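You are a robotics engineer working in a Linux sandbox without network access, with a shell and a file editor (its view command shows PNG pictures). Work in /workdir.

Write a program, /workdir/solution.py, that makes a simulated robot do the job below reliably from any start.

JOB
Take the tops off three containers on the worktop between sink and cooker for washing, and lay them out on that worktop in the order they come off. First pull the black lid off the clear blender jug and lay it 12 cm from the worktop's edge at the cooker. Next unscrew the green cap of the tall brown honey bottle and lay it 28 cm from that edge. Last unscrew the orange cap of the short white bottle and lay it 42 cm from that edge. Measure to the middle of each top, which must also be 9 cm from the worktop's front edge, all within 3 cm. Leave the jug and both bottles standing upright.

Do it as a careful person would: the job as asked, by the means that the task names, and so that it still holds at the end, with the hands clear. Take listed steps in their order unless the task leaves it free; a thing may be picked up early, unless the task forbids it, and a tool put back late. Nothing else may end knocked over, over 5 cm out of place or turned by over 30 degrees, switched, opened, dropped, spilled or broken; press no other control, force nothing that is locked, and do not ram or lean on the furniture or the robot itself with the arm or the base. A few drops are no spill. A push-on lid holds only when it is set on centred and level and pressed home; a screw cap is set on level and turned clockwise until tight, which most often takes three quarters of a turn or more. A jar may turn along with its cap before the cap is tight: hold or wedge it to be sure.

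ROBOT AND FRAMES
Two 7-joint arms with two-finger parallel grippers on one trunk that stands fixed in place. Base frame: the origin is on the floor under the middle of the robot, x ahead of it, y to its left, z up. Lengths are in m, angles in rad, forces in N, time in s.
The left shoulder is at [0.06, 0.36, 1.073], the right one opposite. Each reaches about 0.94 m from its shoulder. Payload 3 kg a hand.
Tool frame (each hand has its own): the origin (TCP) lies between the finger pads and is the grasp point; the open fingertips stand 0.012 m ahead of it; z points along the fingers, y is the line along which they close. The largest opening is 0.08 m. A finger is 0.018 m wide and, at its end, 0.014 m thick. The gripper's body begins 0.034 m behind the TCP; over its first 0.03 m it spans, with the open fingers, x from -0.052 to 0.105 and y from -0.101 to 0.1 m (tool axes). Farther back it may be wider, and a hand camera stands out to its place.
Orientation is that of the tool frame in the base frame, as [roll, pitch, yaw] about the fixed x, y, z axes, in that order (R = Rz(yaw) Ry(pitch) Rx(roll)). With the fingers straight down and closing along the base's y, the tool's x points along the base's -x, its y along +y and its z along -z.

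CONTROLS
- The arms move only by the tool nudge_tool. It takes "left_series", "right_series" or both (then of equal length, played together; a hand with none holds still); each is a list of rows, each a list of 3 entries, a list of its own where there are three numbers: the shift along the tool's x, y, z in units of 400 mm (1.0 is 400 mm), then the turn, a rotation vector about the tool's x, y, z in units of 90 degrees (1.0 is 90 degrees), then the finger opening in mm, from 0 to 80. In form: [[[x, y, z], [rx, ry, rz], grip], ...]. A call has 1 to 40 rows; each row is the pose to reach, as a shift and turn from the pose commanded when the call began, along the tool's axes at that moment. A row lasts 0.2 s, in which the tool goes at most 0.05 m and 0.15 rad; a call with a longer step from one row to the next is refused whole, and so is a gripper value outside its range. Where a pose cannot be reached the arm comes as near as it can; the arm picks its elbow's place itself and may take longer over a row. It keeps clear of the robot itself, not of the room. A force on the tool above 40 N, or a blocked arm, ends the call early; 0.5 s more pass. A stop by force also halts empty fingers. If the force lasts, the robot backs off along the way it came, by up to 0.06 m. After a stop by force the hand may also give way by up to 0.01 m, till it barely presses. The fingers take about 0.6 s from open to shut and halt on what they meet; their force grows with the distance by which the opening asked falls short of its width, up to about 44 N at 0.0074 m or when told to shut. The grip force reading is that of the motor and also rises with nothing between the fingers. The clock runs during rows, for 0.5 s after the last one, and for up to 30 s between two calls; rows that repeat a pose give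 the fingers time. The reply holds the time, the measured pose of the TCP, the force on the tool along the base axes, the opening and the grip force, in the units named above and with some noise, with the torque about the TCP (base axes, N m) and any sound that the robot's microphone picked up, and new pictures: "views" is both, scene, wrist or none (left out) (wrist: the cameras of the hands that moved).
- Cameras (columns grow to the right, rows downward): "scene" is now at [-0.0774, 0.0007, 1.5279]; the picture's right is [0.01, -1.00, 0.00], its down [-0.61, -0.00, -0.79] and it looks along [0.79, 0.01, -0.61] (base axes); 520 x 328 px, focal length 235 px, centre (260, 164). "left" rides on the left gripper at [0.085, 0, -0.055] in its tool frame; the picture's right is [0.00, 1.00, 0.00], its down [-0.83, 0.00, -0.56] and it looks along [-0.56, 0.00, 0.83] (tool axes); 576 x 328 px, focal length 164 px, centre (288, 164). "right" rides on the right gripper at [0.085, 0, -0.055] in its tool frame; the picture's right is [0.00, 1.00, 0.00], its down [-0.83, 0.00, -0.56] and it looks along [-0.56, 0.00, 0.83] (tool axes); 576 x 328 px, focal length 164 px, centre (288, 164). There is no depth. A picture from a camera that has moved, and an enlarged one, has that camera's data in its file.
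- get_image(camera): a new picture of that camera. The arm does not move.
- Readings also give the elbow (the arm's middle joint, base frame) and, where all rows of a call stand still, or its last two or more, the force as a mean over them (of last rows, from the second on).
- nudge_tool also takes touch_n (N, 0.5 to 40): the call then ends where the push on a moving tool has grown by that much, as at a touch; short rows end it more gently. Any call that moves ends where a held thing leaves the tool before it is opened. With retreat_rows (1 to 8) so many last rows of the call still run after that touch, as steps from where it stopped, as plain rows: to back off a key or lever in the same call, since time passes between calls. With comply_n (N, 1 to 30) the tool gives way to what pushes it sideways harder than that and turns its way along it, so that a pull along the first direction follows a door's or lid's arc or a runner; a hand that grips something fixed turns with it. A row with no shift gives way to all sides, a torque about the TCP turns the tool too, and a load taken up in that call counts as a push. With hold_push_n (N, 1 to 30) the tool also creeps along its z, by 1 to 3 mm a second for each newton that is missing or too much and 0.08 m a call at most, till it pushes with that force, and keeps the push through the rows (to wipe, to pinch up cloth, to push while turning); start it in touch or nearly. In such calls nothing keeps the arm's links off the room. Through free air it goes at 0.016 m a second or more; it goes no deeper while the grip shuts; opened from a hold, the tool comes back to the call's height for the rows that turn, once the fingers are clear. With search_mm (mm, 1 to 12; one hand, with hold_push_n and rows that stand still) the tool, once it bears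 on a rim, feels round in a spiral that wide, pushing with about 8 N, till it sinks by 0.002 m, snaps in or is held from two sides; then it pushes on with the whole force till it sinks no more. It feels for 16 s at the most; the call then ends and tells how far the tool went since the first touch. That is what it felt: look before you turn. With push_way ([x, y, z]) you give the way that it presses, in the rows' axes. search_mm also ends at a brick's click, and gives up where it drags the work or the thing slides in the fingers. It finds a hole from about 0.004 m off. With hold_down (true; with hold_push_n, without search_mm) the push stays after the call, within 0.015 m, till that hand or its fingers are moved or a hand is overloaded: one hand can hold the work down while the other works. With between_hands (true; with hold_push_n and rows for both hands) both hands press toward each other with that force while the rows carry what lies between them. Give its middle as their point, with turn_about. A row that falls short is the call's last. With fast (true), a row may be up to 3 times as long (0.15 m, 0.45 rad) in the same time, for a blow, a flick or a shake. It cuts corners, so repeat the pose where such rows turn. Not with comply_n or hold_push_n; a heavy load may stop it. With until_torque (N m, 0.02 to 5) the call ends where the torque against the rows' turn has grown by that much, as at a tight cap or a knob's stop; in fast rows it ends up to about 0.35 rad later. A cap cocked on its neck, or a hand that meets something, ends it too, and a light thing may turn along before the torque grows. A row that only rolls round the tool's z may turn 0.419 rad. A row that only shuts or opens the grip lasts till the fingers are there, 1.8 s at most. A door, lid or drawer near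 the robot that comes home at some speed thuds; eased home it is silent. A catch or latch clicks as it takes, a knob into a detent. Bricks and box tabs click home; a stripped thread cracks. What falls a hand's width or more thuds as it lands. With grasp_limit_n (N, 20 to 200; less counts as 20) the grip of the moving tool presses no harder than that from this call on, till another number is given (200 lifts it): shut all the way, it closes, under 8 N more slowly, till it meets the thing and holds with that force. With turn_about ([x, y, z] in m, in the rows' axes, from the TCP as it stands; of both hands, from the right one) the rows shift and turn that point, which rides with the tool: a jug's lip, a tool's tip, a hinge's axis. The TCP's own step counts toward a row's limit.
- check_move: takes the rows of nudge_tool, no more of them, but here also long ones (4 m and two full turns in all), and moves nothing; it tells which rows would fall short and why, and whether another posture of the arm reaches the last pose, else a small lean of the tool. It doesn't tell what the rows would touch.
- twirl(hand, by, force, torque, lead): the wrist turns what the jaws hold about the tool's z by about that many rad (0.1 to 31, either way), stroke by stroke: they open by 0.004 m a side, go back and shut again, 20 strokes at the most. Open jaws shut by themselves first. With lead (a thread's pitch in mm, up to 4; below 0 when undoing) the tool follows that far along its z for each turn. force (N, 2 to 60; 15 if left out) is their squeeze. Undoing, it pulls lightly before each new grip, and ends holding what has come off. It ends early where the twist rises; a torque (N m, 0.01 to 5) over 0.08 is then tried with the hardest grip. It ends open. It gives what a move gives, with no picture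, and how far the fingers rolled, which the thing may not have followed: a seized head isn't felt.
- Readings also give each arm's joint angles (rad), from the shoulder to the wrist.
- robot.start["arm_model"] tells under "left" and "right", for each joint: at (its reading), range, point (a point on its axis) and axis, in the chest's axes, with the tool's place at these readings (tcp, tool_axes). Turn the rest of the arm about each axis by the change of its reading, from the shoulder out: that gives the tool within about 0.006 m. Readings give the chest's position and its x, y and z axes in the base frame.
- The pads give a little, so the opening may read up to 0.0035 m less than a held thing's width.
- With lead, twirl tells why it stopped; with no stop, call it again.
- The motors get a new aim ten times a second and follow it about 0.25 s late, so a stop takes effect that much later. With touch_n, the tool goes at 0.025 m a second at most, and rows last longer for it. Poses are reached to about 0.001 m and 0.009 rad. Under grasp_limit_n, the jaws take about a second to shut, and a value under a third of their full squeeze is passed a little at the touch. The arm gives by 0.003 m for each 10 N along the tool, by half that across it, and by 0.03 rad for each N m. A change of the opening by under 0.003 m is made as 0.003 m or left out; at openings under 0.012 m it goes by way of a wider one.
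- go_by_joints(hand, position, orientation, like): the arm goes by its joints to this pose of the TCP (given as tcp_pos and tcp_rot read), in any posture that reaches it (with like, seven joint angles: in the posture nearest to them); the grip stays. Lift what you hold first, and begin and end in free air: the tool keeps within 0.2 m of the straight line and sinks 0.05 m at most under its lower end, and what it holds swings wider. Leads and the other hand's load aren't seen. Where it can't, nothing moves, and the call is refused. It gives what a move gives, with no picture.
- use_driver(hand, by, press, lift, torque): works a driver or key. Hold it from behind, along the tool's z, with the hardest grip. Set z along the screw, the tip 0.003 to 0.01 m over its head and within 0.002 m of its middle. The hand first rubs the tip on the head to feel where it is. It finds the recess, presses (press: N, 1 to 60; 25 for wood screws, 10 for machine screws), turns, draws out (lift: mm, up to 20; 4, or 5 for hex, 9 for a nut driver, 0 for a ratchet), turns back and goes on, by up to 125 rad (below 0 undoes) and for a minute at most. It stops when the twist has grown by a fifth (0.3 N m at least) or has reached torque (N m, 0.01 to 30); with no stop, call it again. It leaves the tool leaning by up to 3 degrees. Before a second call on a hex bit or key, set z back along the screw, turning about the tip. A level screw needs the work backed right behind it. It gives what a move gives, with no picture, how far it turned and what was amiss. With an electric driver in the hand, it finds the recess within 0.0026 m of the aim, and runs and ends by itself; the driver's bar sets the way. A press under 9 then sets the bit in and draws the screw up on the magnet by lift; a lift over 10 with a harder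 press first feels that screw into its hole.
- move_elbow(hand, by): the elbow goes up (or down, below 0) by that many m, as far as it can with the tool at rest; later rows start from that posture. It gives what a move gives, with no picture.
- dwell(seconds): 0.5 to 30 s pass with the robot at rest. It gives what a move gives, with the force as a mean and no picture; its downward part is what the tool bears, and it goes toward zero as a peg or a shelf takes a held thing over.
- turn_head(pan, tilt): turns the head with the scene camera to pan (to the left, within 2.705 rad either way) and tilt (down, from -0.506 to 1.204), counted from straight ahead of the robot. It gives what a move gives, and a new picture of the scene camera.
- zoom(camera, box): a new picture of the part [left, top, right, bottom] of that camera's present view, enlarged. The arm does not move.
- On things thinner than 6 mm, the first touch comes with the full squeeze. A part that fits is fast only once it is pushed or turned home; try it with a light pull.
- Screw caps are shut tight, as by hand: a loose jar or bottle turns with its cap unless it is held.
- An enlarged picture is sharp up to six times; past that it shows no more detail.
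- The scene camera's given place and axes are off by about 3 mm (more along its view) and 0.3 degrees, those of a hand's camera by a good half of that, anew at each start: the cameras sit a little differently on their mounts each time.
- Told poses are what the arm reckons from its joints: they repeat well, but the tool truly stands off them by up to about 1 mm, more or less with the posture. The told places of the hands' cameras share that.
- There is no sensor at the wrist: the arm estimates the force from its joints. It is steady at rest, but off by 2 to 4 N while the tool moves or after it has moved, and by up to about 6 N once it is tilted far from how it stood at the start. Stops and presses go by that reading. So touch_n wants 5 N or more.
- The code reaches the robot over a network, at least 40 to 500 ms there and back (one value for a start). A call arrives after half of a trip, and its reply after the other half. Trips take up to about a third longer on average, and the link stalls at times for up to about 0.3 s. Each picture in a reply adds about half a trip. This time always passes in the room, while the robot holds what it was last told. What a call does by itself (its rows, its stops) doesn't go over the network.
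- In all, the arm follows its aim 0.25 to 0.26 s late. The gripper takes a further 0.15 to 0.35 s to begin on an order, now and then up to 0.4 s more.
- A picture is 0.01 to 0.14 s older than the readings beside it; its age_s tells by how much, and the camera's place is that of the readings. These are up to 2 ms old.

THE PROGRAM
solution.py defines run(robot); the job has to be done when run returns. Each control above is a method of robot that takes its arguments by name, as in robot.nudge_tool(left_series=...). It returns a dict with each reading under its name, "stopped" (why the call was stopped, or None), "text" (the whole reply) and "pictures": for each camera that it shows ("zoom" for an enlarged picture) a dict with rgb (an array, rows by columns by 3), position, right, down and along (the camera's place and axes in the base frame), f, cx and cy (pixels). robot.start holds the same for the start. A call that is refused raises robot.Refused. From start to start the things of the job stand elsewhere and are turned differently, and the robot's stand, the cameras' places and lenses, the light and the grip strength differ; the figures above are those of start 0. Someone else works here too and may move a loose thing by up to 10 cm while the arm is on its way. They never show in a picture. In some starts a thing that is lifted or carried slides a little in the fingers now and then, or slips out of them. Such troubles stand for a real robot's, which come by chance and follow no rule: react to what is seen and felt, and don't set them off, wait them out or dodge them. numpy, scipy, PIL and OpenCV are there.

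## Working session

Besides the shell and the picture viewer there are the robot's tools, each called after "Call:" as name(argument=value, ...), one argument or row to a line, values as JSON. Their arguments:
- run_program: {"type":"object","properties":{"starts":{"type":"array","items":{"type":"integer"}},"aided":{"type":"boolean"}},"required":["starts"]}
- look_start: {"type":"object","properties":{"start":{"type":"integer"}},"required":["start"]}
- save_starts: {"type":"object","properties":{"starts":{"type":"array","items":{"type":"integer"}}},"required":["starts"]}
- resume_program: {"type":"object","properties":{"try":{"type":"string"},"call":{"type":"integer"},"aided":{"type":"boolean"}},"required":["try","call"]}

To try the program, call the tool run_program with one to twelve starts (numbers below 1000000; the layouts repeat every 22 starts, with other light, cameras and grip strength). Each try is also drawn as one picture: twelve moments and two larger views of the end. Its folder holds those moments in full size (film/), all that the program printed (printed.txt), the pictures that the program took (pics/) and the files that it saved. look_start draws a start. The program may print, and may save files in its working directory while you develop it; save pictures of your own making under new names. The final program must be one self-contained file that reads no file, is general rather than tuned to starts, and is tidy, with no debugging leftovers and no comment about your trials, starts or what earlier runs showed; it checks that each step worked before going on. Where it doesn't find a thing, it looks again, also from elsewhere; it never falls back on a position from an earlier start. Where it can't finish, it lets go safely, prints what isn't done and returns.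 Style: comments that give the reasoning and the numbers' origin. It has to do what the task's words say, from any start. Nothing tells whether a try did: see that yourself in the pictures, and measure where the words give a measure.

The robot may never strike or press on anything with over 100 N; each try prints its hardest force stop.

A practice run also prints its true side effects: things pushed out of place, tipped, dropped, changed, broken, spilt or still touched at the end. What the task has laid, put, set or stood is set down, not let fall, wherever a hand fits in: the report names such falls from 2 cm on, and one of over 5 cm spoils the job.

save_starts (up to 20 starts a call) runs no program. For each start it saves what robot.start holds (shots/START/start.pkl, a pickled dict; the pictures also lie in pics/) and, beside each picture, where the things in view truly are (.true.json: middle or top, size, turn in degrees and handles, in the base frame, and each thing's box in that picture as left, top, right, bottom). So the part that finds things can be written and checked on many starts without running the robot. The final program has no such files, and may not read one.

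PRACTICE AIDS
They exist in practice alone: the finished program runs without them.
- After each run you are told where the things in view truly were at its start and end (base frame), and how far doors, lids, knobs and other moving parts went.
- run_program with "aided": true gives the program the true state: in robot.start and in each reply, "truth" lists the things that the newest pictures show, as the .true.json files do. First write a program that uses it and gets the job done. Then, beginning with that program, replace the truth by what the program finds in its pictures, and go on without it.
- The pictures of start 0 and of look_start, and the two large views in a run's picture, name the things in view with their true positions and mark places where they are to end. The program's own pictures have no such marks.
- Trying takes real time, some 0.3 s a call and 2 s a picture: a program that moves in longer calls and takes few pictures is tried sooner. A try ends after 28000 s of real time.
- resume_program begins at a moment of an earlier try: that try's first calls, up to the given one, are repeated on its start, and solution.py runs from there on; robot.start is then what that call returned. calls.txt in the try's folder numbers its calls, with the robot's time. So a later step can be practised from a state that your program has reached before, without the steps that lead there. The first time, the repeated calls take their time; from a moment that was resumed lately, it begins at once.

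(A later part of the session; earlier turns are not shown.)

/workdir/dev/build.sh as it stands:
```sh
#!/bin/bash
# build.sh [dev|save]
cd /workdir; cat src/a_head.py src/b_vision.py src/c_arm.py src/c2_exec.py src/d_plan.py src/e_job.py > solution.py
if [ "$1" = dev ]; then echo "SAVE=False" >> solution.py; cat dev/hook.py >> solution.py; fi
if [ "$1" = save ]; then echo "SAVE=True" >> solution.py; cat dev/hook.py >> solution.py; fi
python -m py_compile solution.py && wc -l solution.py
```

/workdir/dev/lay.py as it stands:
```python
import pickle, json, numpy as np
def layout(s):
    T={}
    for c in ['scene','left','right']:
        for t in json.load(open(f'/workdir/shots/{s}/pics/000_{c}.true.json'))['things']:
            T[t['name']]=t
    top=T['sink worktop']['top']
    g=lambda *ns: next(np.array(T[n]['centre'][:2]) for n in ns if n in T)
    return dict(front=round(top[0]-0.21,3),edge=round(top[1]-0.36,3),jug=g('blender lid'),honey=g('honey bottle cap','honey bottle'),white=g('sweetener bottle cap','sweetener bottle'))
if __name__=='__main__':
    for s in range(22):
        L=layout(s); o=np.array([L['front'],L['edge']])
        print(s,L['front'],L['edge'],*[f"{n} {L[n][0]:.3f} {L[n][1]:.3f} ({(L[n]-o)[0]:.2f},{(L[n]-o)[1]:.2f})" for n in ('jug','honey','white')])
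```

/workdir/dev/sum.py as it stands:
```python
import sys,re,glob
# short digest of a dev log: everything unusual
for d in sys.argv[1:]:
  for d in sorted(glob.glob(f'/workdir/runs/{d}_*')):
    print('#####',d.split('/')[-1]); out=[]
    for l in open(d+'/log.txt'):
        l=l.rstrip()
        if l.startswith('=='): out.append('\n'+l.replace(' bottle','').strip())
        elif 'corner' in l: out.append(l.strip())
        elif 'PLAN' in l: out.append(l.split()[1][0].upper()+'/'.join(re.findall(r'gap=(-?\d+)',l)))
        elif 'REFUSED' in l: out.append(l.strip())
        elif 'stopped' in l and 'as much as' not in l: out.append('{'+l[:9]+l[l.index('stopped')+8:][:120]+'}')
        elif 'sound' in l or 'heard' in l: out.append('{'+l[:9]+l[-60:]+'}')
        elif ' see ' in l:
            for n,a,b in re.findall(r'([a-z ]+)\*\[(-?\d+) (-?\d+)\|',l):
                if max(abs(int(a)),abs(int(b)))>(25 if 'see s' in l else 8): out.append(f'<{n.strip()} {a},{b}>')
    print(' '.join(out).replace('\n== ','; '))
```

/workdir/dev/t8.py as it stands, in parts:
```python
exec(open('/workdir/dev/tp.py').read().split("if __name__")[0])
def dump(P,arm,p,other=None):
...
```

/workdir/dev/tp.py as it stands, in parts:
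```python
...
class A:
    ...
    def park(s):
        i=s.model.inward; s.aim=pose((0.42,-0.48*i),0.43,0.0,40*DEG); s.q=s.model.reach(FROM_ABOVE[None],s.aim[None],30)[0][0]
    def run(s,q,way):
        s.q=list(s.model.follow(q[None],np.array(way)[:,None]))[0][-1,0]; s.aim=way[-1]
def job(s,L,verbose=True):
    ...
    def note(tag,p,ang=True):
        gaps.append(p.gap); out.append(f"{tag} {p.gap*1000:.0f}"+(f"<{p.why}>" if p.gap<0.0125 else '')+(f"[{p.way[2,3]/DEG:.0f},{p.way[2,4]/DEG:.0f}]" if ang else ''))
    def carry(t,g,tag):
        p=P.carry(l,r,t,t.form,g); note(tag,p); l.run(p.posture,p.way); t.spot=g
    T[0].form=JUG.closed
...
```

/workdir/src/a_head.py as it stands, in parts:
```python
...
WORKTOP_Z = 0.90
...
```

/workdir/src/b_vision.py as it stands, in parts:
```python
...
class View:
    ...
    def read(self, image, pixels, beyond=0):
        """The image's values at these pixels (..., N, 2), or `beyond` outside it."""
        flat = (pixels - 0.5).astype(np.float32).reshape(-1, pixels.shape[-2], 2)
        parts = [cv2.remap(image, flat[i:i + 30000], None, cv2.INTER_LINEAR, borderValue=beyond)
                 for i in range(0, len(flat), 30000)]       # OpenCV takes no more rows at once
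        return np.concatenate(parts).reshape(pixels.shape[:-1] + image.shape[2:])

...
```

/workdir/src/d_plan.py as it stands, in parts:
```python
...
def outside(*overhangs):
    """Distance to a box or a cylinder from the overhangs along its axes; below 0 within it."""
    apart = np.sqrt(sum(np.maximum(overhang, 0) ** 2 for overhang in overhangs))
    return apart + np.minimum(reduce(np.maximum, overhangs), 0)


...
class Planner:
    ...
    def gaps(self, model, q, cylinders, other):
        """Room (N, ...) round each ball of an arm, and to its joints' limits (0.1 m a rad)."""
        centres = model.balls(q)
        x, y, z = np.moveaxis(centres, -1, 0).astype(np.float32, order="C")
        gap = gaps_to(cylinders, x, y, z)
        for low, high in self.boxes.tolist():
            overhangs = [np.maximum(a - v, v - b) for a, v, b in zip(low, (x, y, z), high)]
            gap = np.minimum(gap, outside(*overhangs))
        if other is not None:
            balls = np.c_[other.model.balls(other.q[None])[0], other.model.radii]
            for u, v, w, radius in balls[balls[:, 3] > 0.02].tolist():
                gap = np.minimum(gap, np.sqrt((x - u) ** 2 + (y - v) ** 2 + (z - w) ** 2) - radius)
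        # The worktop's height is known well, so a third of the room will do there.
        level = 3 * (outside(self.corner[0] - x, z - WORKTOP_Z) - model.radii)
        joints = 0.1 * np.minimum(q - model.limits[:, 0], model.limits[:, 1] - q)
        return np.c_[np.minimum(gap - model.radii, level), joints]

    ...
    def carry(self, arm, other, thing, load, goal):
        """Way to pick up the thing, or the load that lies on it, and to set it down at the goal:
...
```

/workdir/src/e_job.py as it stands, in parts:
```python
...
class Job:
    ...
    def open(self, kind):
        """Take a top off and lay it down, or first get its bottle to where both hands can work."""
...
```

Call:
run_program(
  starts=[15,16,17,18,19,20,21,4],
  aided=true,
)

```text
start 15: the program ran to its end; ended at 337 s after 182 calls; force stops 0; side effects: none; picture: runs/015_start15/film.png
truly, at the start (base frame, m): blender lid middle [0.8, -0.125, 1.14], turned -105.0 degrees; sink worktop top [0.73, 0.02, 0.9], turned -90.0 degrees; honey bottle middle [0.835, 0.254, 1.006], turned -140.0 degrees; honey bottle cap middle [0.835, 0.254, 1.108], turned -140.0 degrees; sweetener bottle middle [0.601, 0.334, 0.958], turned -85.0 degrees; sweetener bottle cap middle [0.601, 0.334, 1.011], turned -85.0 degrees
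truly, at the end (base frame, m): blender lid middle [0.611, -0.217, 0.918], turned -105.0 degrees; sink worktop top [0.73, 0.02, 0.9], turned -90.0 degrees; honey bottle middle [0.836, 0.254, 1.006], turned -140.0 degrees; honey bottle cap middle [0.61, -0.056, 0.908], turned -122.0 degrees; sweetener bottle middle [0.601, 0.334, 0.958], turned -85.0 degrees; sweetener bottle cap middle [0.61, 0.082, 0.908], turned -164.0 degrees; front left burner knob middle [0.481, -0.43, 0.838], turned to 0.0 degrees (shut 0.0, open 160.0)
truly, parts that move: cutlery drawer slides from 0 (shut) to 390 (open) mm: 0 at the start, 0 to 0 on the way, 0 at the end; front left burner knob turns from 0 (shut) to 160 (open) degrees: 0 at the start, 0 to 0 on the way, 0 at the end; back left burner knob turns from 0 (shut) to 160 (open) degrees: 0 at the start, 0 to 0 on the way, 0 at the end; soap dispenser pump slides from 0 (shut) to 13 (open) mm: -0 at the start, -0 to -0 on the way, -0 at the end; cold tap turns from 0 (shut) to 70 (open) degrees: 0 at the start, 0 to 0 on the way, 0 at the end; hot tap turns from 0 (shut) to 70 (open) degrees: 0 at the start, 0 to 0 on the way, 0 at the end; utensil drawer slides from 0 (shut) to 390 (open) mm: 0 at the start, 0 to 0 on the way, 0 at the end
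The three tops are laid out.

start 16: the program ran to its end; ended at 373 s after 227 calls; force stops 0; side effects: none; picture: runs/015_start16/film.png
truly, at the start (base frame, m): blender lid middle [0.8, -0.16, 1.14], turned -105.0 degrees; sink worktop top [0.73, 0.02, 0.9], turned -90.0 degrees; honey bottle middle [0.816, 0.216, 1.006], turned 37.0 degrees; honey bottle cap middle [0.816, 0.216, 1.108], turned 37.0 degrees; sweetener bottle middle [0.845, 0.056, 0.958], turned 73.0 degrees; sweetener bottle cap middle [0.845, 0.056, 1.011], turned 73.0 degrees; blender jug middle [0.8, -0.187, 1.015], turned -90.0 degrees
truly, at the end (base frame, m): blender lid middle [0.613, -0.214, 0.918], turned -104.0 degrees; sink worktop top [0.73, 0.02, 0.9], turned -90.0 degrees; honey bottle middle [0.816, 0.215, 1.006], turned 36.0 degrees; honey bottle cap middle [0.613, -0.055, 0.908], turned 31.0 degrees; sweetener bottle middle [0.845, 0.056, 0.958], turned 73.0 degrees; sweetener bottle cap middle [0.613, 0.085, 0.908], turned 13.0 degrees; blender jug middle [0.8, -0.187, 1.015], turned -90.0 degrees; front left burner knob middle [0.481, -0.43, 0.838], turned to 0.0 degrees (shut 0.0, open 160.0)
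truly, parts that move: front left burner knob turns from 0 (shut) to 160 (open) degrees: 0 at the start, 0 to 0 on the way, 0 at the end; cutlery drawer slides from 0 (shut) to 390 (open) mm: 0 at the start, 0 to 0 on the way, 0 at the end; back left burner knob turns from 0 (shut) to 160 (open) degrees: 0 at the start, 0 to 0 on the way, 0 at the end; soap dispenser pump slides from 0 (shut) to 13 (open) mm: -0 at the start, -0 to -0 on the way, -0 at the end; cold tap turns from 0 (shut) to 70 (open) degrees: 0 at the start, 0 to 0 on the way, 0 at the end; utensil drawer slides from 0 (shut) to 390 (open) mm: 0 at the start, 0 to 0 on the way, 0 at the end
The three tops are laid out.

start 17: the program ran to its end; ended at 390 s after 227 calls; force stops 0; side effects: none; picture: runs/015_start17/film.png
truly, at the start (base frame, m): blender lid middle [0.8, -0.09, 1.14], turned -105.0 degrees; sink worktop top [0.73, 0.02, 0.9], turned -90.0 degrees; honey bottle middle [0.895, 0.228, 1.006], turned 14.0 degrees; honey bottle cap middle [0.895, 0.228, 1.108], turned 15.0 degrees; sweetener bottle middle [0.793, 0.231, 0.958], turned 15.0 degrees; sweetener bottle cap middle [0.793, 0.231, 1.011], turned 15.0 degrees
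truly, at the end (base frame, m): blender lid middle [0.61, -0.216, 0.918], turned -105.0 degrees; sink worktop top [0.73, 0.02, 0.9], turned -90.0 degrees; honey bottle middle [0.895, 0.228, 1.006], turned 15.0 degrees; honey bottle cap middle [0.61, -0.057, 0.908], turned 42.0 degrees; sweetener bottle middle [0.793, 0.231, 0.958], turned 15.0 degrees; sweetener bottle cap middle [0.611, 0.084, 0.908], turned -43.0 degrees; front left burner knob middle [0.481, -0.43, 0.838], turned to 0.0 degrees (shut 0.0, open 160.0)
truly, parts that move: cutlery drawer slides from 0 (shut) to 390 (open) mm: 0 at the start, 0 to 0 on the way, 0 at the end; front left burner knob turns from 0 (shut) to 160 (open) degrees: 0 at the start, 0 to 0 on the way, 0 at the end; back left burner knob turns from 0 (shut) to 160 (open) degrees: 0 at the start, 0 to 0 on the way, 0 at the end; soap dispenser pump slides from 0 (shut) to 13 (open) mm: -0 at the start, -0 to -0 on the way, -0 at the end; cold tap turns from 0 (shut) to 70 (open) degrees: 0 at the start, 0 to 0 on the way, 0 at the end; hot tap turns from 0 (shut) to 70 (open) degrees: 0 at the start, 0 to 0 on the way, 0 at the end; utensil drawer slides from 0 (shut) to 390 (open) mm: 0 at the start, 0 to 0 on the way, 0 at the end
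The three tops are laid out.

start 18: the program ran to its end; ended at 336 s after 184 calls; force stops 0; side effects: none; picture: runs/015_start18/film.png
truly, at the start (base frame, m): blender lid middle [0.8, -0.059, 1.14], turned -105.0 degrees; sink worktop top [0.73, 0.07, 0.9], turned -90.0 degrees; honey bottle middle [0.736, 0.172, 1.006], turned -94.0 degrees; honey bottle cap middle [0.736, 0.172, 1.108], turned -94.0 degrees; sweetener bottle middle [0.9, 0.332, 0.958], turned 173.0 degrees; sweetener bottle cap middle [0.9, 0.332, 1.011], turned 173.0 degrees
truly, at the end (base frame, m): blender lid middle [0.612, -0.167, 0.918], turned -104.0 degrees; sink worktop top [0.73, 0.07, 0.9], turned -90.0 degrees; honey bottle middle [0.736, 0.172, 1.006], turned -94.0 degrees; honey bottle cap middle [0.613, -0.007, 0.908], turned -75.0 degrees; sweetener bottle middle [0.901, 0.332, 0.958], turned 175.0 degrees; sweetener bottle cap middle [0.614, 0.133, 0.908], turned -120.0 degrees; front left burner knob middle [0.481, -0.38, 0.838], turned to 0.0 degrees (shut 0.0, open 160.0)
truly, parts that move: cutlery drawer slides from 0 (shut) to 390 (open) mm: 0 at the start, 0 to 0 on the way, 0 at the end; front left burner knob turns from 0 (shut) to 160 (open) degrees: 0 at the start, 0 to 0 on the way, 0 at the end; back left burner knob turns from 0 (shut) to 160 (open) degrees: 0 at the start, 0 to 0 on the way, 0 at the end; soap dispenser pump slides from 0 (shut) to 13 (open) mm: -0 at the start, -0 to -0 on the way, -0 at the end; utensil drawer slides from 0 (shut) to 390 (open) mm: 0 at the start, 0 to 0 on the way, 0 at the end; cold tap turns from 0 (shut) to 70 (open) degrees: 0 at the start, 0 to 0 on the way, 0 at the end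; hot tap turns from 0 (shut) to 70 (open) degrees: 0 at the start, 0 to 0 on the way, 0 at the end
The three tops are laid out.

start 19: the program ran to its end; ended at 453 s after 250 calls; force stops 0; side effects: none; picture: runs/015_start19/film.png
truly, at the start (base frame, m): blender lid middle [0.85, -0.155, 1.14], turned -105.0 degrees; sink worktop top [0.78, 0.02, 0.9], turned -90.0 degrees; honey bottle middle [0.753, 0.044, 1.006], turned 166.0 degrees; honey bottle cap middle [0.753, 0.044, 1.108], turned 166.0 degrees; sweetener bottle middle [0.78, 0.327, 0.958], turned -99.0 degrees; sweetener bottle cap middle [0.78, 0.327, 1.011], turned -99.0 degrees; blender jug middle [0.85, -0.182, 1.015], turned -90.0 degrees
truly, at the end (base frame, m): blender lid middle [0.667, -0.22, 0.918], turned -105.0 degrees; sink worktop top [0.78, 0.02, 0.9], turned -90.0 degrees; honey bottle middle [0.754, 0.043, 1.006], turned 166.0 degrees; honey bottle cap middle [0.661, -0.058, 0.908], turned 125.0 degrees; sweetener bottle middle [0.779, 0.327, 0.958], turned -98.0 degrees; sweetener bottle cap middle [0.66, 0.083, 0.908], turned -59.0 degrees; front left burner knob middle [0.531, -0.43, 0.838], turned to 0.0 degrees (shut 0.0, open 160.0)
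truly, parts that move: front left burner knob turns from 0 (shut) to 160 (open) degrees: 0 at the start, 0 to 0 on the way, 0 at the end; cutlery drawer slides from 0 (shut) to 390 (open) mm: 0 at the start, 0 to 0 on the way, 0 at the end; back left burner knob turns from 0 (shut) to 160 (open) degrees: 0 at the start, 0 to 0 on the way, 0 at the end; soap dispenser pump slides from 0 (shut) to 13 (open) mm: -0 at the start, -0 to -0 on the way, -0 at the end; utensil drawer slides from 0 (shut) to 390 (open) mm: 0 at the start, 0 to 0 on the way, 0 at the end; cold tap turns from 0 (shut) to 70 (open) degrees: 0 at the start, 0 to 0 on the way, 0 at the end; hot tap turns from 0 (shut) to 70 (open) degrees: 0 at the start, 0 to 0 on the way, 0 at the end
A try to take off the green cap and lay it down failed: the green cap slipped from the fingers.
The three tops are laid out.

start 20: the program ran to its end; ended at 377 s after 220 calls; force stops 0; side effects: none; picture: runs/015_start20/film.png
truly, at the start (base frame, m): blender lid middle [0.85, -0.083, 1.14], turned -105.0 degrees; sink worktop top [0.78, 0.02, 0.9], turned -90.0 degrees; honey bottle middle [0.894, 0.347, 1.006], turned -6.0 degrees; honey bottle cap middle [0.894, 0.347, 1.108], turned -6.0 degrees; sweetener bottle middle [0.838, 0.216, 0.958], turned -7.0 degrees; sweetener bottle cap middle [0.838, 0.216, 1.011], turned -7.0 degrees
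truly, at the end (base frame, m): blender lid middle [0.662, -0.217, 0.918], turned -105.0 degrees; sink worktop top [0.78, 0.02, 0.9], turned -90.0 degrees; honey bottle middle [0.893, 0.347, 1.006], turned -7.0 degrees; honey bottle cap middle [0.66, -0.061, 0.908], turned -54.0 degrees; sweetener bottle middle [0.838, 0.215, 0.958], turned -7.0 degrees; sweetener bottle cap middle [0.66, 0.084, 0.908], turned -66.0 degrees; front left burner knob middle [0.531, -0.43, 0.838], turned to 0.0 degrees (shut 0.0, open 160.0)
truly, parts that move: cutlery drawer slides from 0 (shut) to 390 (open) mm: 0 at the start, 0 to 0 on the way, 0 at the end; front left burner knob turns from 0 (shut) to 160 (open) degrees: 0 at the start, 0 to 0 on the way, 0 at the end; back left burner knob turns from 0 (shut) to 160 (open) degrees: 0 at the start, 0 to 0 on the way, 0 at the end; soap dispenser pump slides from 0 (shut) to 13 (open) mm: -0 at the start, -0 to -0 on the way, -0 at the end; cold tap turns from 0 (shut) to 70 (open) degrees: 0 at the start, 0 to 0 on the way, 0 at the end; hot tap turns from 0 (shut) to 70 (open) degrees: 0 at the start, 0 to 0 on the way, 0 at the end; utensil drawer slides from 0 (shut) to 390 (open) mm: 0 at the start, 0 to 0 on the way, 0 at the end
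The three tops are laid out.

start 21: the program ran to its end; ended at 391 s after 189 calls; force stops 0; side effects: none; picture: runs/015_start21/film.png
truly, at the start (base frame, m): blender lid middle [0.85, -0.059, 1.14], turned -105.0 degrees; sink worktop top [0.78, 0.07, 0.9], turned -90.0 degrees; honey bottle middle [0.658, 0.285, 1.006], turned 170.0 degrees; honey bottle cap middle [0.658, 0.285, 1.108], turned 170.0 degrees; sweetener bottle middle [0.826, 0.095, 0.958], turned 79.0 degrees; sweetener bottle cap middle [0.826, 0.095, 1.011], turned 79.0 degrees; blender jug middle [0.85, -0.086, 1.015], turned -90.0 degrees
truly, at the end (base frame, m): blender lid middle [0.662, -0.168, 0.918], turned -105.0 degrees; sink worktop top [0.78, 0.07, 0.9], turned -90.0 degrees; honey bottle middle [0.658, 0.285, 1.006], turned 170.0 degrees; honey bottle cap middle [0.662, -0.009, 0.908], turned 178.0 degrees; sweetener bottle middle [0.826, 0.094, 0.958], turned 79.0 degrees; sweetener bottle cap middle [0.662, 0.132, 0.908], turned 48.0 degrees; front left burner knob middle [0.531, -0.38, 0.838], turned to 0.0 degrees (shut 0.0, open 160.0); back left burner knob middle [0.531, -0.465, 0.838], turned to 0.0 degrees (shut 0.0, open 160.0)
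truly, parts that move: cutlery drawer slides from 0 (shut) to 390 (open) mm: 0 at the start, 0 to 0 on the way, 0 at the end; front left burner knob turns from 0 (shut) to 160 (open) degrees: 0 at the start, 0 to 0 on the way, 0 at the end; back left burner knob turns from 0 (shut) to 160 (open) degrees: 0 at the start, 0 to 0 on the way, 0 at the end; utensil drawer slides from 0 (shut) to 390 (open) mm: 0 at the start, 0 to 0 on the way, 0 at the end; soap dispenser pump slides from 0 (shut) to 13 (open) mm: -0 at the start, -0 to -0 on the way, -0 at the end
The three tops are laid out.

start 4: the program ran to its end; ended at 378 s after 227 calls; force stops 0; side effects: none; picture: runs/015_start4/film.png
truly, at the start (base frame, m): blender lid middle [0.85, -0.142, 1.14], turned -105.0 degrees; sink worktop top [0.78, 0.02, 0.9], turned -90.0 degrees; honey bottle middle [0.873, 0.166, 1.006], turned -70.0 degrees; honey bottle cap middle [0.873, 0.166, 1.108], turned -69.0 degrees; sweetener bottle middle [0.87, 0.274, 0.958], turned 19.0 degrees; sweetener bottle cap middle [0.87, 0.274, 1.011], turned 19.0 degrees; blender jug middle [0.85, -0.169, 1.015], turned -90.0 degrees
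truly, at the end (base frame, m): blender lid middle [0.662, -0.219, 0.918], turned -108.0 degrees; sink worktop top [0.78, 0.02, 0.9], turned -90.0 degrees; honey bottle middle [0.873, 0.166, 1.006], turned -69.0 degrees; honey bottle cap middle [0.66, -0.06, 0.908], turned -121.0 degrees; sweetener bottle middle [0.87, 0.274, 0.958], turned 17.0 degrees; sweetener bottle cap middle [0.661, 0.081, 0.908], turned -43.0 degrees; front left burner knob middle [0.531, -0.43, 0.838], turned to 0.0 degrees (shut 0.0, open 160.0)
truly, parts that move: cutlery drawer slides from 0 (shut) to 390 (open) mm: 0 at the start, 0 to 0 on the way, 0 at the end; front left burner knob turns from 0 (shut) to 160 (open) degrees: 0 at the start, 0 to 0 on the way, 0 at the end; back left burner knob turns from 0 (shut) to 160 (open) degrees: 0 at the start, 0 to 0 on the way, 0 at the end; soap dispenser pump slides from 0 (shut) to 13 (open) mm: -0 at the start, -0 to -0 on the way, -0 at the end; cold tap turns from 0 (shut) to 70 (open) degrees: 0 at the start, 0 to 0 on the way, 0 at the end; utensil drawer slides from 0 (shut) to 390 (open) mm: 0 at the start, 0 to 0 on the way, 0 at the end; hot tap turns from 0 (shut) to 70 (open) degrees: 0 at the start, 0 to 0 on the way, 0 at the end
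The three tops are laid out.
```

```bash
cd /workdir && python dev/sum.py 015 | cut -c1-420; awk '/== unscrew honey/{f=1} f' runs/015_start19/log.txt | awk '/PLAN lay/{g=1} g' | cut -c1-250 | head -44; cat dev/o1.txt | awk '{print}' | awk '$6<12' | cut -c1-230; wc -l dev/o1.txt
```

```text
##### 015_start15
corner 0.5203 -0.3371 0 3 ; carry jug C17 O-5861/-799 O40/30 ; carry honey C40 O40/30 ; unscrew honey L12 ; carry open honey C40 O40/15 ; unscrew white L12 ; check_all ; PRINT The three tops are laid out.
##### 015_start16
corner 0.5231 -0.3347 3 5 <white bottle 9,10> ; carry jug C17 O-4605/-152 O26/26 ; carry honey C40 O40/30 ; unscrew honey L12 ; carry open honey C40 O-6403/3 O40/15 ; carry white C32 O40/15 ; unscrew white L12 ; carry open white C30 ; check_all ; PRINT The three tops are laid out.
##### 015_start17
corner 0.5202 -0.3360 0 4 ; carry jug C17 O-7099/-1652 O26/26 ; carry honey C31 O40/29 ; unscrew honey L12 ; carry open honey C26 O-35/0 O40/15 ; carry white C40 O40/15 ; unscrew white L12 ; carry open white C40 ; check_all ; PRINT The three tops are laid out.
##### 015_start18
corner 0.5237 -0.2870 4 3 ; carry jug C17 O13/29 ; unscrew honey L12 O-7301/-11632 O40/15 ; carry white C30 O40/15 ; unscrew white L12 ; carry open white C35 ; check_all ; PRINT The three tops are laid out.
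##### 015_start19
corner 0.5688 -0.3372 -1 3 ; carry jug C17 O-3561/0 O24/26 ; carry honey C40 O40/28 ; unscrew honey L12 { 195.2 l in row 6 (left hand): the held thing left the tool; the commanded pose is now the measured one heard: thud} ; PRINT A try to take off the green cap and lay it down failed: the green cap slipped from the fingers. ; let_go left R33 ; let_go right ; search_for green cap ; carry green cap C15 ; carry open hon
##### 015_start20
corner 0.5712 -0.3374 1 3 ; carry jug C17 O-8010/-5261 O24/26 ; carry honey C40 O40/30 ; unscrew honey L12 ; carry open honey C40 O-6886/-597 O40/15 ; carry white C40 O40/15 ; unscrew white L12 ; carry open white C40 ; check_all ; PRINT The three tops are laid out.
##### 015_start21
corner 0.5711 -0.2879 1 2 ; carry jug C18 O23/25 ; unscrew honey L12 O-6796/6 O15/30 ; carry white C17 O11/18 O15/29 ; unscrew white L12 ; carry open white C10 C9 ; check_all ; PRINT The three tops are laid out.
##### 015_start4
corner 0.5706 -0.3386 1 1 ; carry jug C17 O-6932/-591 O24/25 ; carry honey C40 O40/29 ; unscrew honey L12 ; carry open honey C40 O-6600/-2395 O40/15 ; carry white C29 O40/15 ; unscrew white L12 ; carry open white C25 ; check_all ; PRINT The three tops are laid out.
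   PLAN lay gap=12 at=0.659 -0.057 0.931 yaw=47 pitch=90 4s
      TRUE honey bottle cap [0.642, 0.048, 1.154] 117.0 0
 193.3 l nudge 4  p=0.6405 0.0469 1.1599 F=0 3 -1 oF=1 2 1 w=0.0343 g=46.6 q=0.42 0.33 0.10 1.40 -0.04 1.42 -1.90 
      TRUE honey bottle cap [0.65, 0.002, 0.909] 125.0 0
 195.2 l nudge 9  p=0.6511 -0.0151 1.0238 F=3 1 -0 oF=1 1 0 w=0.0 g=34.9 q=0.51 0.51 0.07 1.47 -0.04 1.16 -1.78 stopped in row 6 (left hand): the held thing left the tool; the commanded pose is now the measured one heard: thud
== PRINT A try to take off the green cap and lay it down failed: the green cap slipped from the fingers.
== let_go left
 196.1 l nudge 1  p=0.6512 -0.0150 1.0238 F=3 1 -0 oF=1 1 0 w=0.0 g=35.2 q=0.51 0.51 0.07 1.47 -0.04 1.16 -1.78 
 199.0 l nudge 5  p=0.6512 -0.0150 1.0238 F=2 1 -1 oF=1 1 0 w=0.0796 g=0.1 q=0.51 0.51 0.07 1.47 -0.04 1.16 -1.78 
   PLAN retreat gap=33 at=0.546 -0.119 1.250 yaw=45 pitch=90 0s
 202.6 l nudge13  p=0.5452 -0.1194 1.2500 F=-1 2 1 oF=0 1 1 w=0.0796 g=0.1 q=0.69 0.55 0.15 0.83 -0.08 1.77 -1.55 
== let_go right
== search_for green cap
 206.2 l go_by 0  p=0.4197 0.4802 1.3299 F=2 1 -0 oF=0 1 1 w=0.0796 g=0.1 q=-0.22 -0.98 -0.13 2.54 0.22 0.76 -3.58 
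      POSTURE wanted 0.07 -1.04 -0.32 2.54 -0.16 0.75 -3.30
      see sZ open jug[-1 -0|0.79|5] open honey bottle[-1 -1|0.91|4] white bottle[-1 -1|0.95|5] lid[1 -1|0.80|6] green cap*[-3 3|1.00|19]
 211.4 l go_by 0  p=0.6661 0.0868 1.2499 F=2 3 1 oF=0 2 1 w=0.0796 g=0.0 q=0.36 -0.03 0.10 1.93 -0.65 0.56 -2.25 
      see l open jug*[-1 -1|1.05|6] open honey bottle*[-1 0|1.06|4] white bottle*[-1 1|0.99|5] lid[1 -1|0.81|6] green cap*[-1 -1|1.00|4]
      see lZ green cap*[-1 -1|1.00|4]
== carry green cap 
 215.5 l go_by 0  p=0.4201 0.4796 1.3302 F=0 3 1 oF=-0 2 1 w=0.0796 g=0.0 q=-0.22 -0.98 -0.13 2.54 0.22 0.75 -3.58 
      POSTURE wanted 0.07 -1.04 -0.32 2.54 -0.16 0.75 -3.30
   PLAN carry gap=15 at=0.649 0.000 0.916 yaw=-10 pitch=45 8s
 222.2 r go_by 0  p=0.5794 0.0132 1.2499 F=-1 1 1 oF=-0 3 -0 w=0.0798 g=0.0 q=0.75 -0.02 -0.00 1.84 -0.77 0.95 -1.87 
      POSTURE wanted 0.69 -0.02 0.06 1.84 -0.77 0.95 -1.87
      see r open jug*[0 -1|1.11|6] open honey bottle*[-2 1|1.06|4] white bottle*[-2 2|0.99|7] lid*[1 -3|0.90|6] green cap*[-2 -1|0.99|4]
      see rZ green cap*[-2 -1|1.00|4]
 225.6 r nudge10  p=0.6282 0.0037 0.9606 F=-0 1 1 oF=-0 3 -0 w=0.0798 g=0.1 q=0.69 0.38 -0.08 1.98 -1.25 0.53 -1.29 
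      see r open jug-[0 -1|0.50|6] open honey bottle-[-2 1|0.00|4] white bottle-[-2 2|0.00|7] lid[1 -3|0.46|6] green cap*[-1 -0|1.00|3]
      see rZ green cap*[-1 -0|1.00|3]
 229.0 r nudge10T p=0.6489 0.0006 0.9162 F=0 0 1 oF=0 3 -0 w=0.0798 g=0.1 q=0.68 0.50 -0.11 1.91 -1.32 0.48 -1.22 
 230.8 r nudge 2  p=0.6488 0.0007 0.9162 F=0 0 1 oF=-0 3 -0 w=0.0345 g=47.2 q=0.68 0.50 -0.11 1.91 -1.32 0.48 -1.22 
      TRUE honey bottle cap [0.65, 0.001, 0.923] 125.0 1
 231.9 r nudge 2  p=0.6485 0.0011 0.9314 F=1 -0 -0 oF=0 3 -1 w=0.0345 g=46.6 q=0.68 0.47 -0.10 1.92 -1.29 0.50 -1.26 
      TRUE honey bottle cap [0.647, -0.036, 0.923] 125.0 1
 232.9 r nudge 2  p=0.6458 -0.0362 0.9309 F=-0 -0 0 oF=-0 3 -1 w=0.0345 g=47.3 q=0.65 0.41 -0.13 2.00 -1.36 0.44 -1.22 
      TRUE honey bottle cap [0.66, -0.058, 0.923] 125.0 1
 234.1 r nudge 2  p=0.6589 -0.0576 0.9309 F=-0 1 0 oF=-0 3 -1 w=0.0345 g=47.1 q=0.62 0.42 -0.15 2.00 -1.39 0.40 -1.23 
      TRUE honey bottle cap [0.66, -0.058, 0.908] 125.0 1
 236.7 r nudge 9T p=0.6589 -0.0571 0.9160 F=0 0 0 oF=0 3 -1 w=0.0345 g=47.2 q=0.62 0.45 -0.15 1.98 -1.42 0.40 -1.18 stopped in row 9 (right hand): the force on the tool changed by as much as was asked; the commanded pose now lies on the row's line, a
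 238.1 r nudge 3T p=0.6590 -0.0572 0.9160 F=-0 0 0 oF=-0 3 -1 w=0.0345 g=46.9 q=0.62 0.45 -0.15 1.98 -1.42 0.40 -1.19 stopped in row 3 (right hand): the force on the tool changed by as much as was asked; the commanded pose now lies on the row's line,
 239.0 r nudge 1  p=0.6590 -0.0572 0.9160 F=-0 -0 0 oF=-0 3 -1 w=0.0345 g=46.9 q=0.62 0.45 -0.15 1.98 -1.42 0.40 -1.18 
 241.7 r nudge 5  p=0.6590 -0.0572 0.9160 F=-0 0 -0 oF=-0 3 -1 w=0.08 g=0.1 q=0.62 0.45 -0.15 1.98 -1.42 0.40 -1.18 
 243.2 r nudge 4  p=0.6383 -0.0541 0.9600 F=1 0 -0 oF=-0 4 -1 w=0.08 g=0.0 q=0.63 0.32 -0.13 2.06 -1.34 0.44 -1.28 
   moved honey [0.17 0.42] 24 11 lid 17[17,61] | t 16 h 29[6,0] lay 12<0>[118,90] | go 40[26,42] @0.09,0.62 t 40 h 15[25,0] lay 11<18>[166,100] back 40[22,48] 26s
   moved jug [0.21 0.24] 30 -6 lid 17[1,67] | go -5<10>[-49,28] @0.11,0.56 t 38 h 28[5,0] lay 12<0>[149,99] back -6<10>[-48,30] | go 40[25,32] @0.09,0.57 t 26 h 15[20,0] lay 12<0>[53,90] back 39[27,34] 53s
   moved honey [0.32 0.64] 33 10 lid 18[11,48] | go 40[8,47] @0.05,0.64 t 15 h 10<10>[-4,0] lay 12<0>[126,90] back 40[22,41] | go 40[14,70] @0.09,0.57 t 40 h 15[14,0] lay 12<0>[47,90] back 40[46,75] 49s
   moved jug [0.26 0.26] 38 9 lid 17[14,65] | go 40[3,66] @0.13,0.60 t 40 h 27[21,0] lay 12<0>[139,90] back 40[50,44] | go 12<19>[-50,52] @0.09,0.56 t 40 h 15[18,0] lay 12<0>[46,90] back 9<40>[-51,54] 40s
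   moved white [0.19 0.64] 44 6 lid 17[12,38] | go 40[7,52] @0.10,0.53 t 37 h 29[11,0] lay 12<0>[46,90] back 40[41,75] | go 12<18>[16,75] @0.05,0.32 t 15 h 30[-9,0] lay 12<0>[48,90] back 6<18>[6,75] 40s
24 dev/o1.txt
```

```bash
cd /workdir && pkill -f tp.py; python - <<'E'
def sub(f, a, b):
    s=open(f).read(); assert s.count(a)==1, (f,a,s.count(a)); open(f,'w').write(s.replace(a,b))
f='src/d_plan.py'
sub(f,'''        # The worktop's height is known well, so a third of the room will do there.
        level = 3 * (outside(self.corner[0] - x, z - WORKTOP_Z) - model.radii)
''','''        # The worktop's height is known well, so a third of the room will do there.  The first
        # two balls are the fingertips, which are meant to come close to it.
        level = 3 * (outside(self.corner[0] - x, z - WORKTOP_Z) - model.radii)[:, 2:]
''')
sub(f,"np.c_[np.minimum(gap - model.radii, level), joints]","np.c_[gap - model.radii, level, joints]")
f='dev/tp.py'
sub(f,"p=P.carry(l,r,t,t.form,g); note(tag,p); l.run(p.posture,p.way); t.spot=g","""p=P.carry(l,r,t,t.form,g); a=l
        if p.gap<0.012:
            l.park(); r.park(); p2=P.carry(r,l,t,t.form,g)
            if p2.gap>p.gap: p=p2; a=r; tag+='R'
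        note(tag,p); a.run(p.posture,p.way); t.spot=g; r.park()""")
E
dev/build.sh dev; nohup python dev/tp.py $(seq 22 160) > dev/o1.txt 2>&1 &
```

```text
1146 solution.py
```

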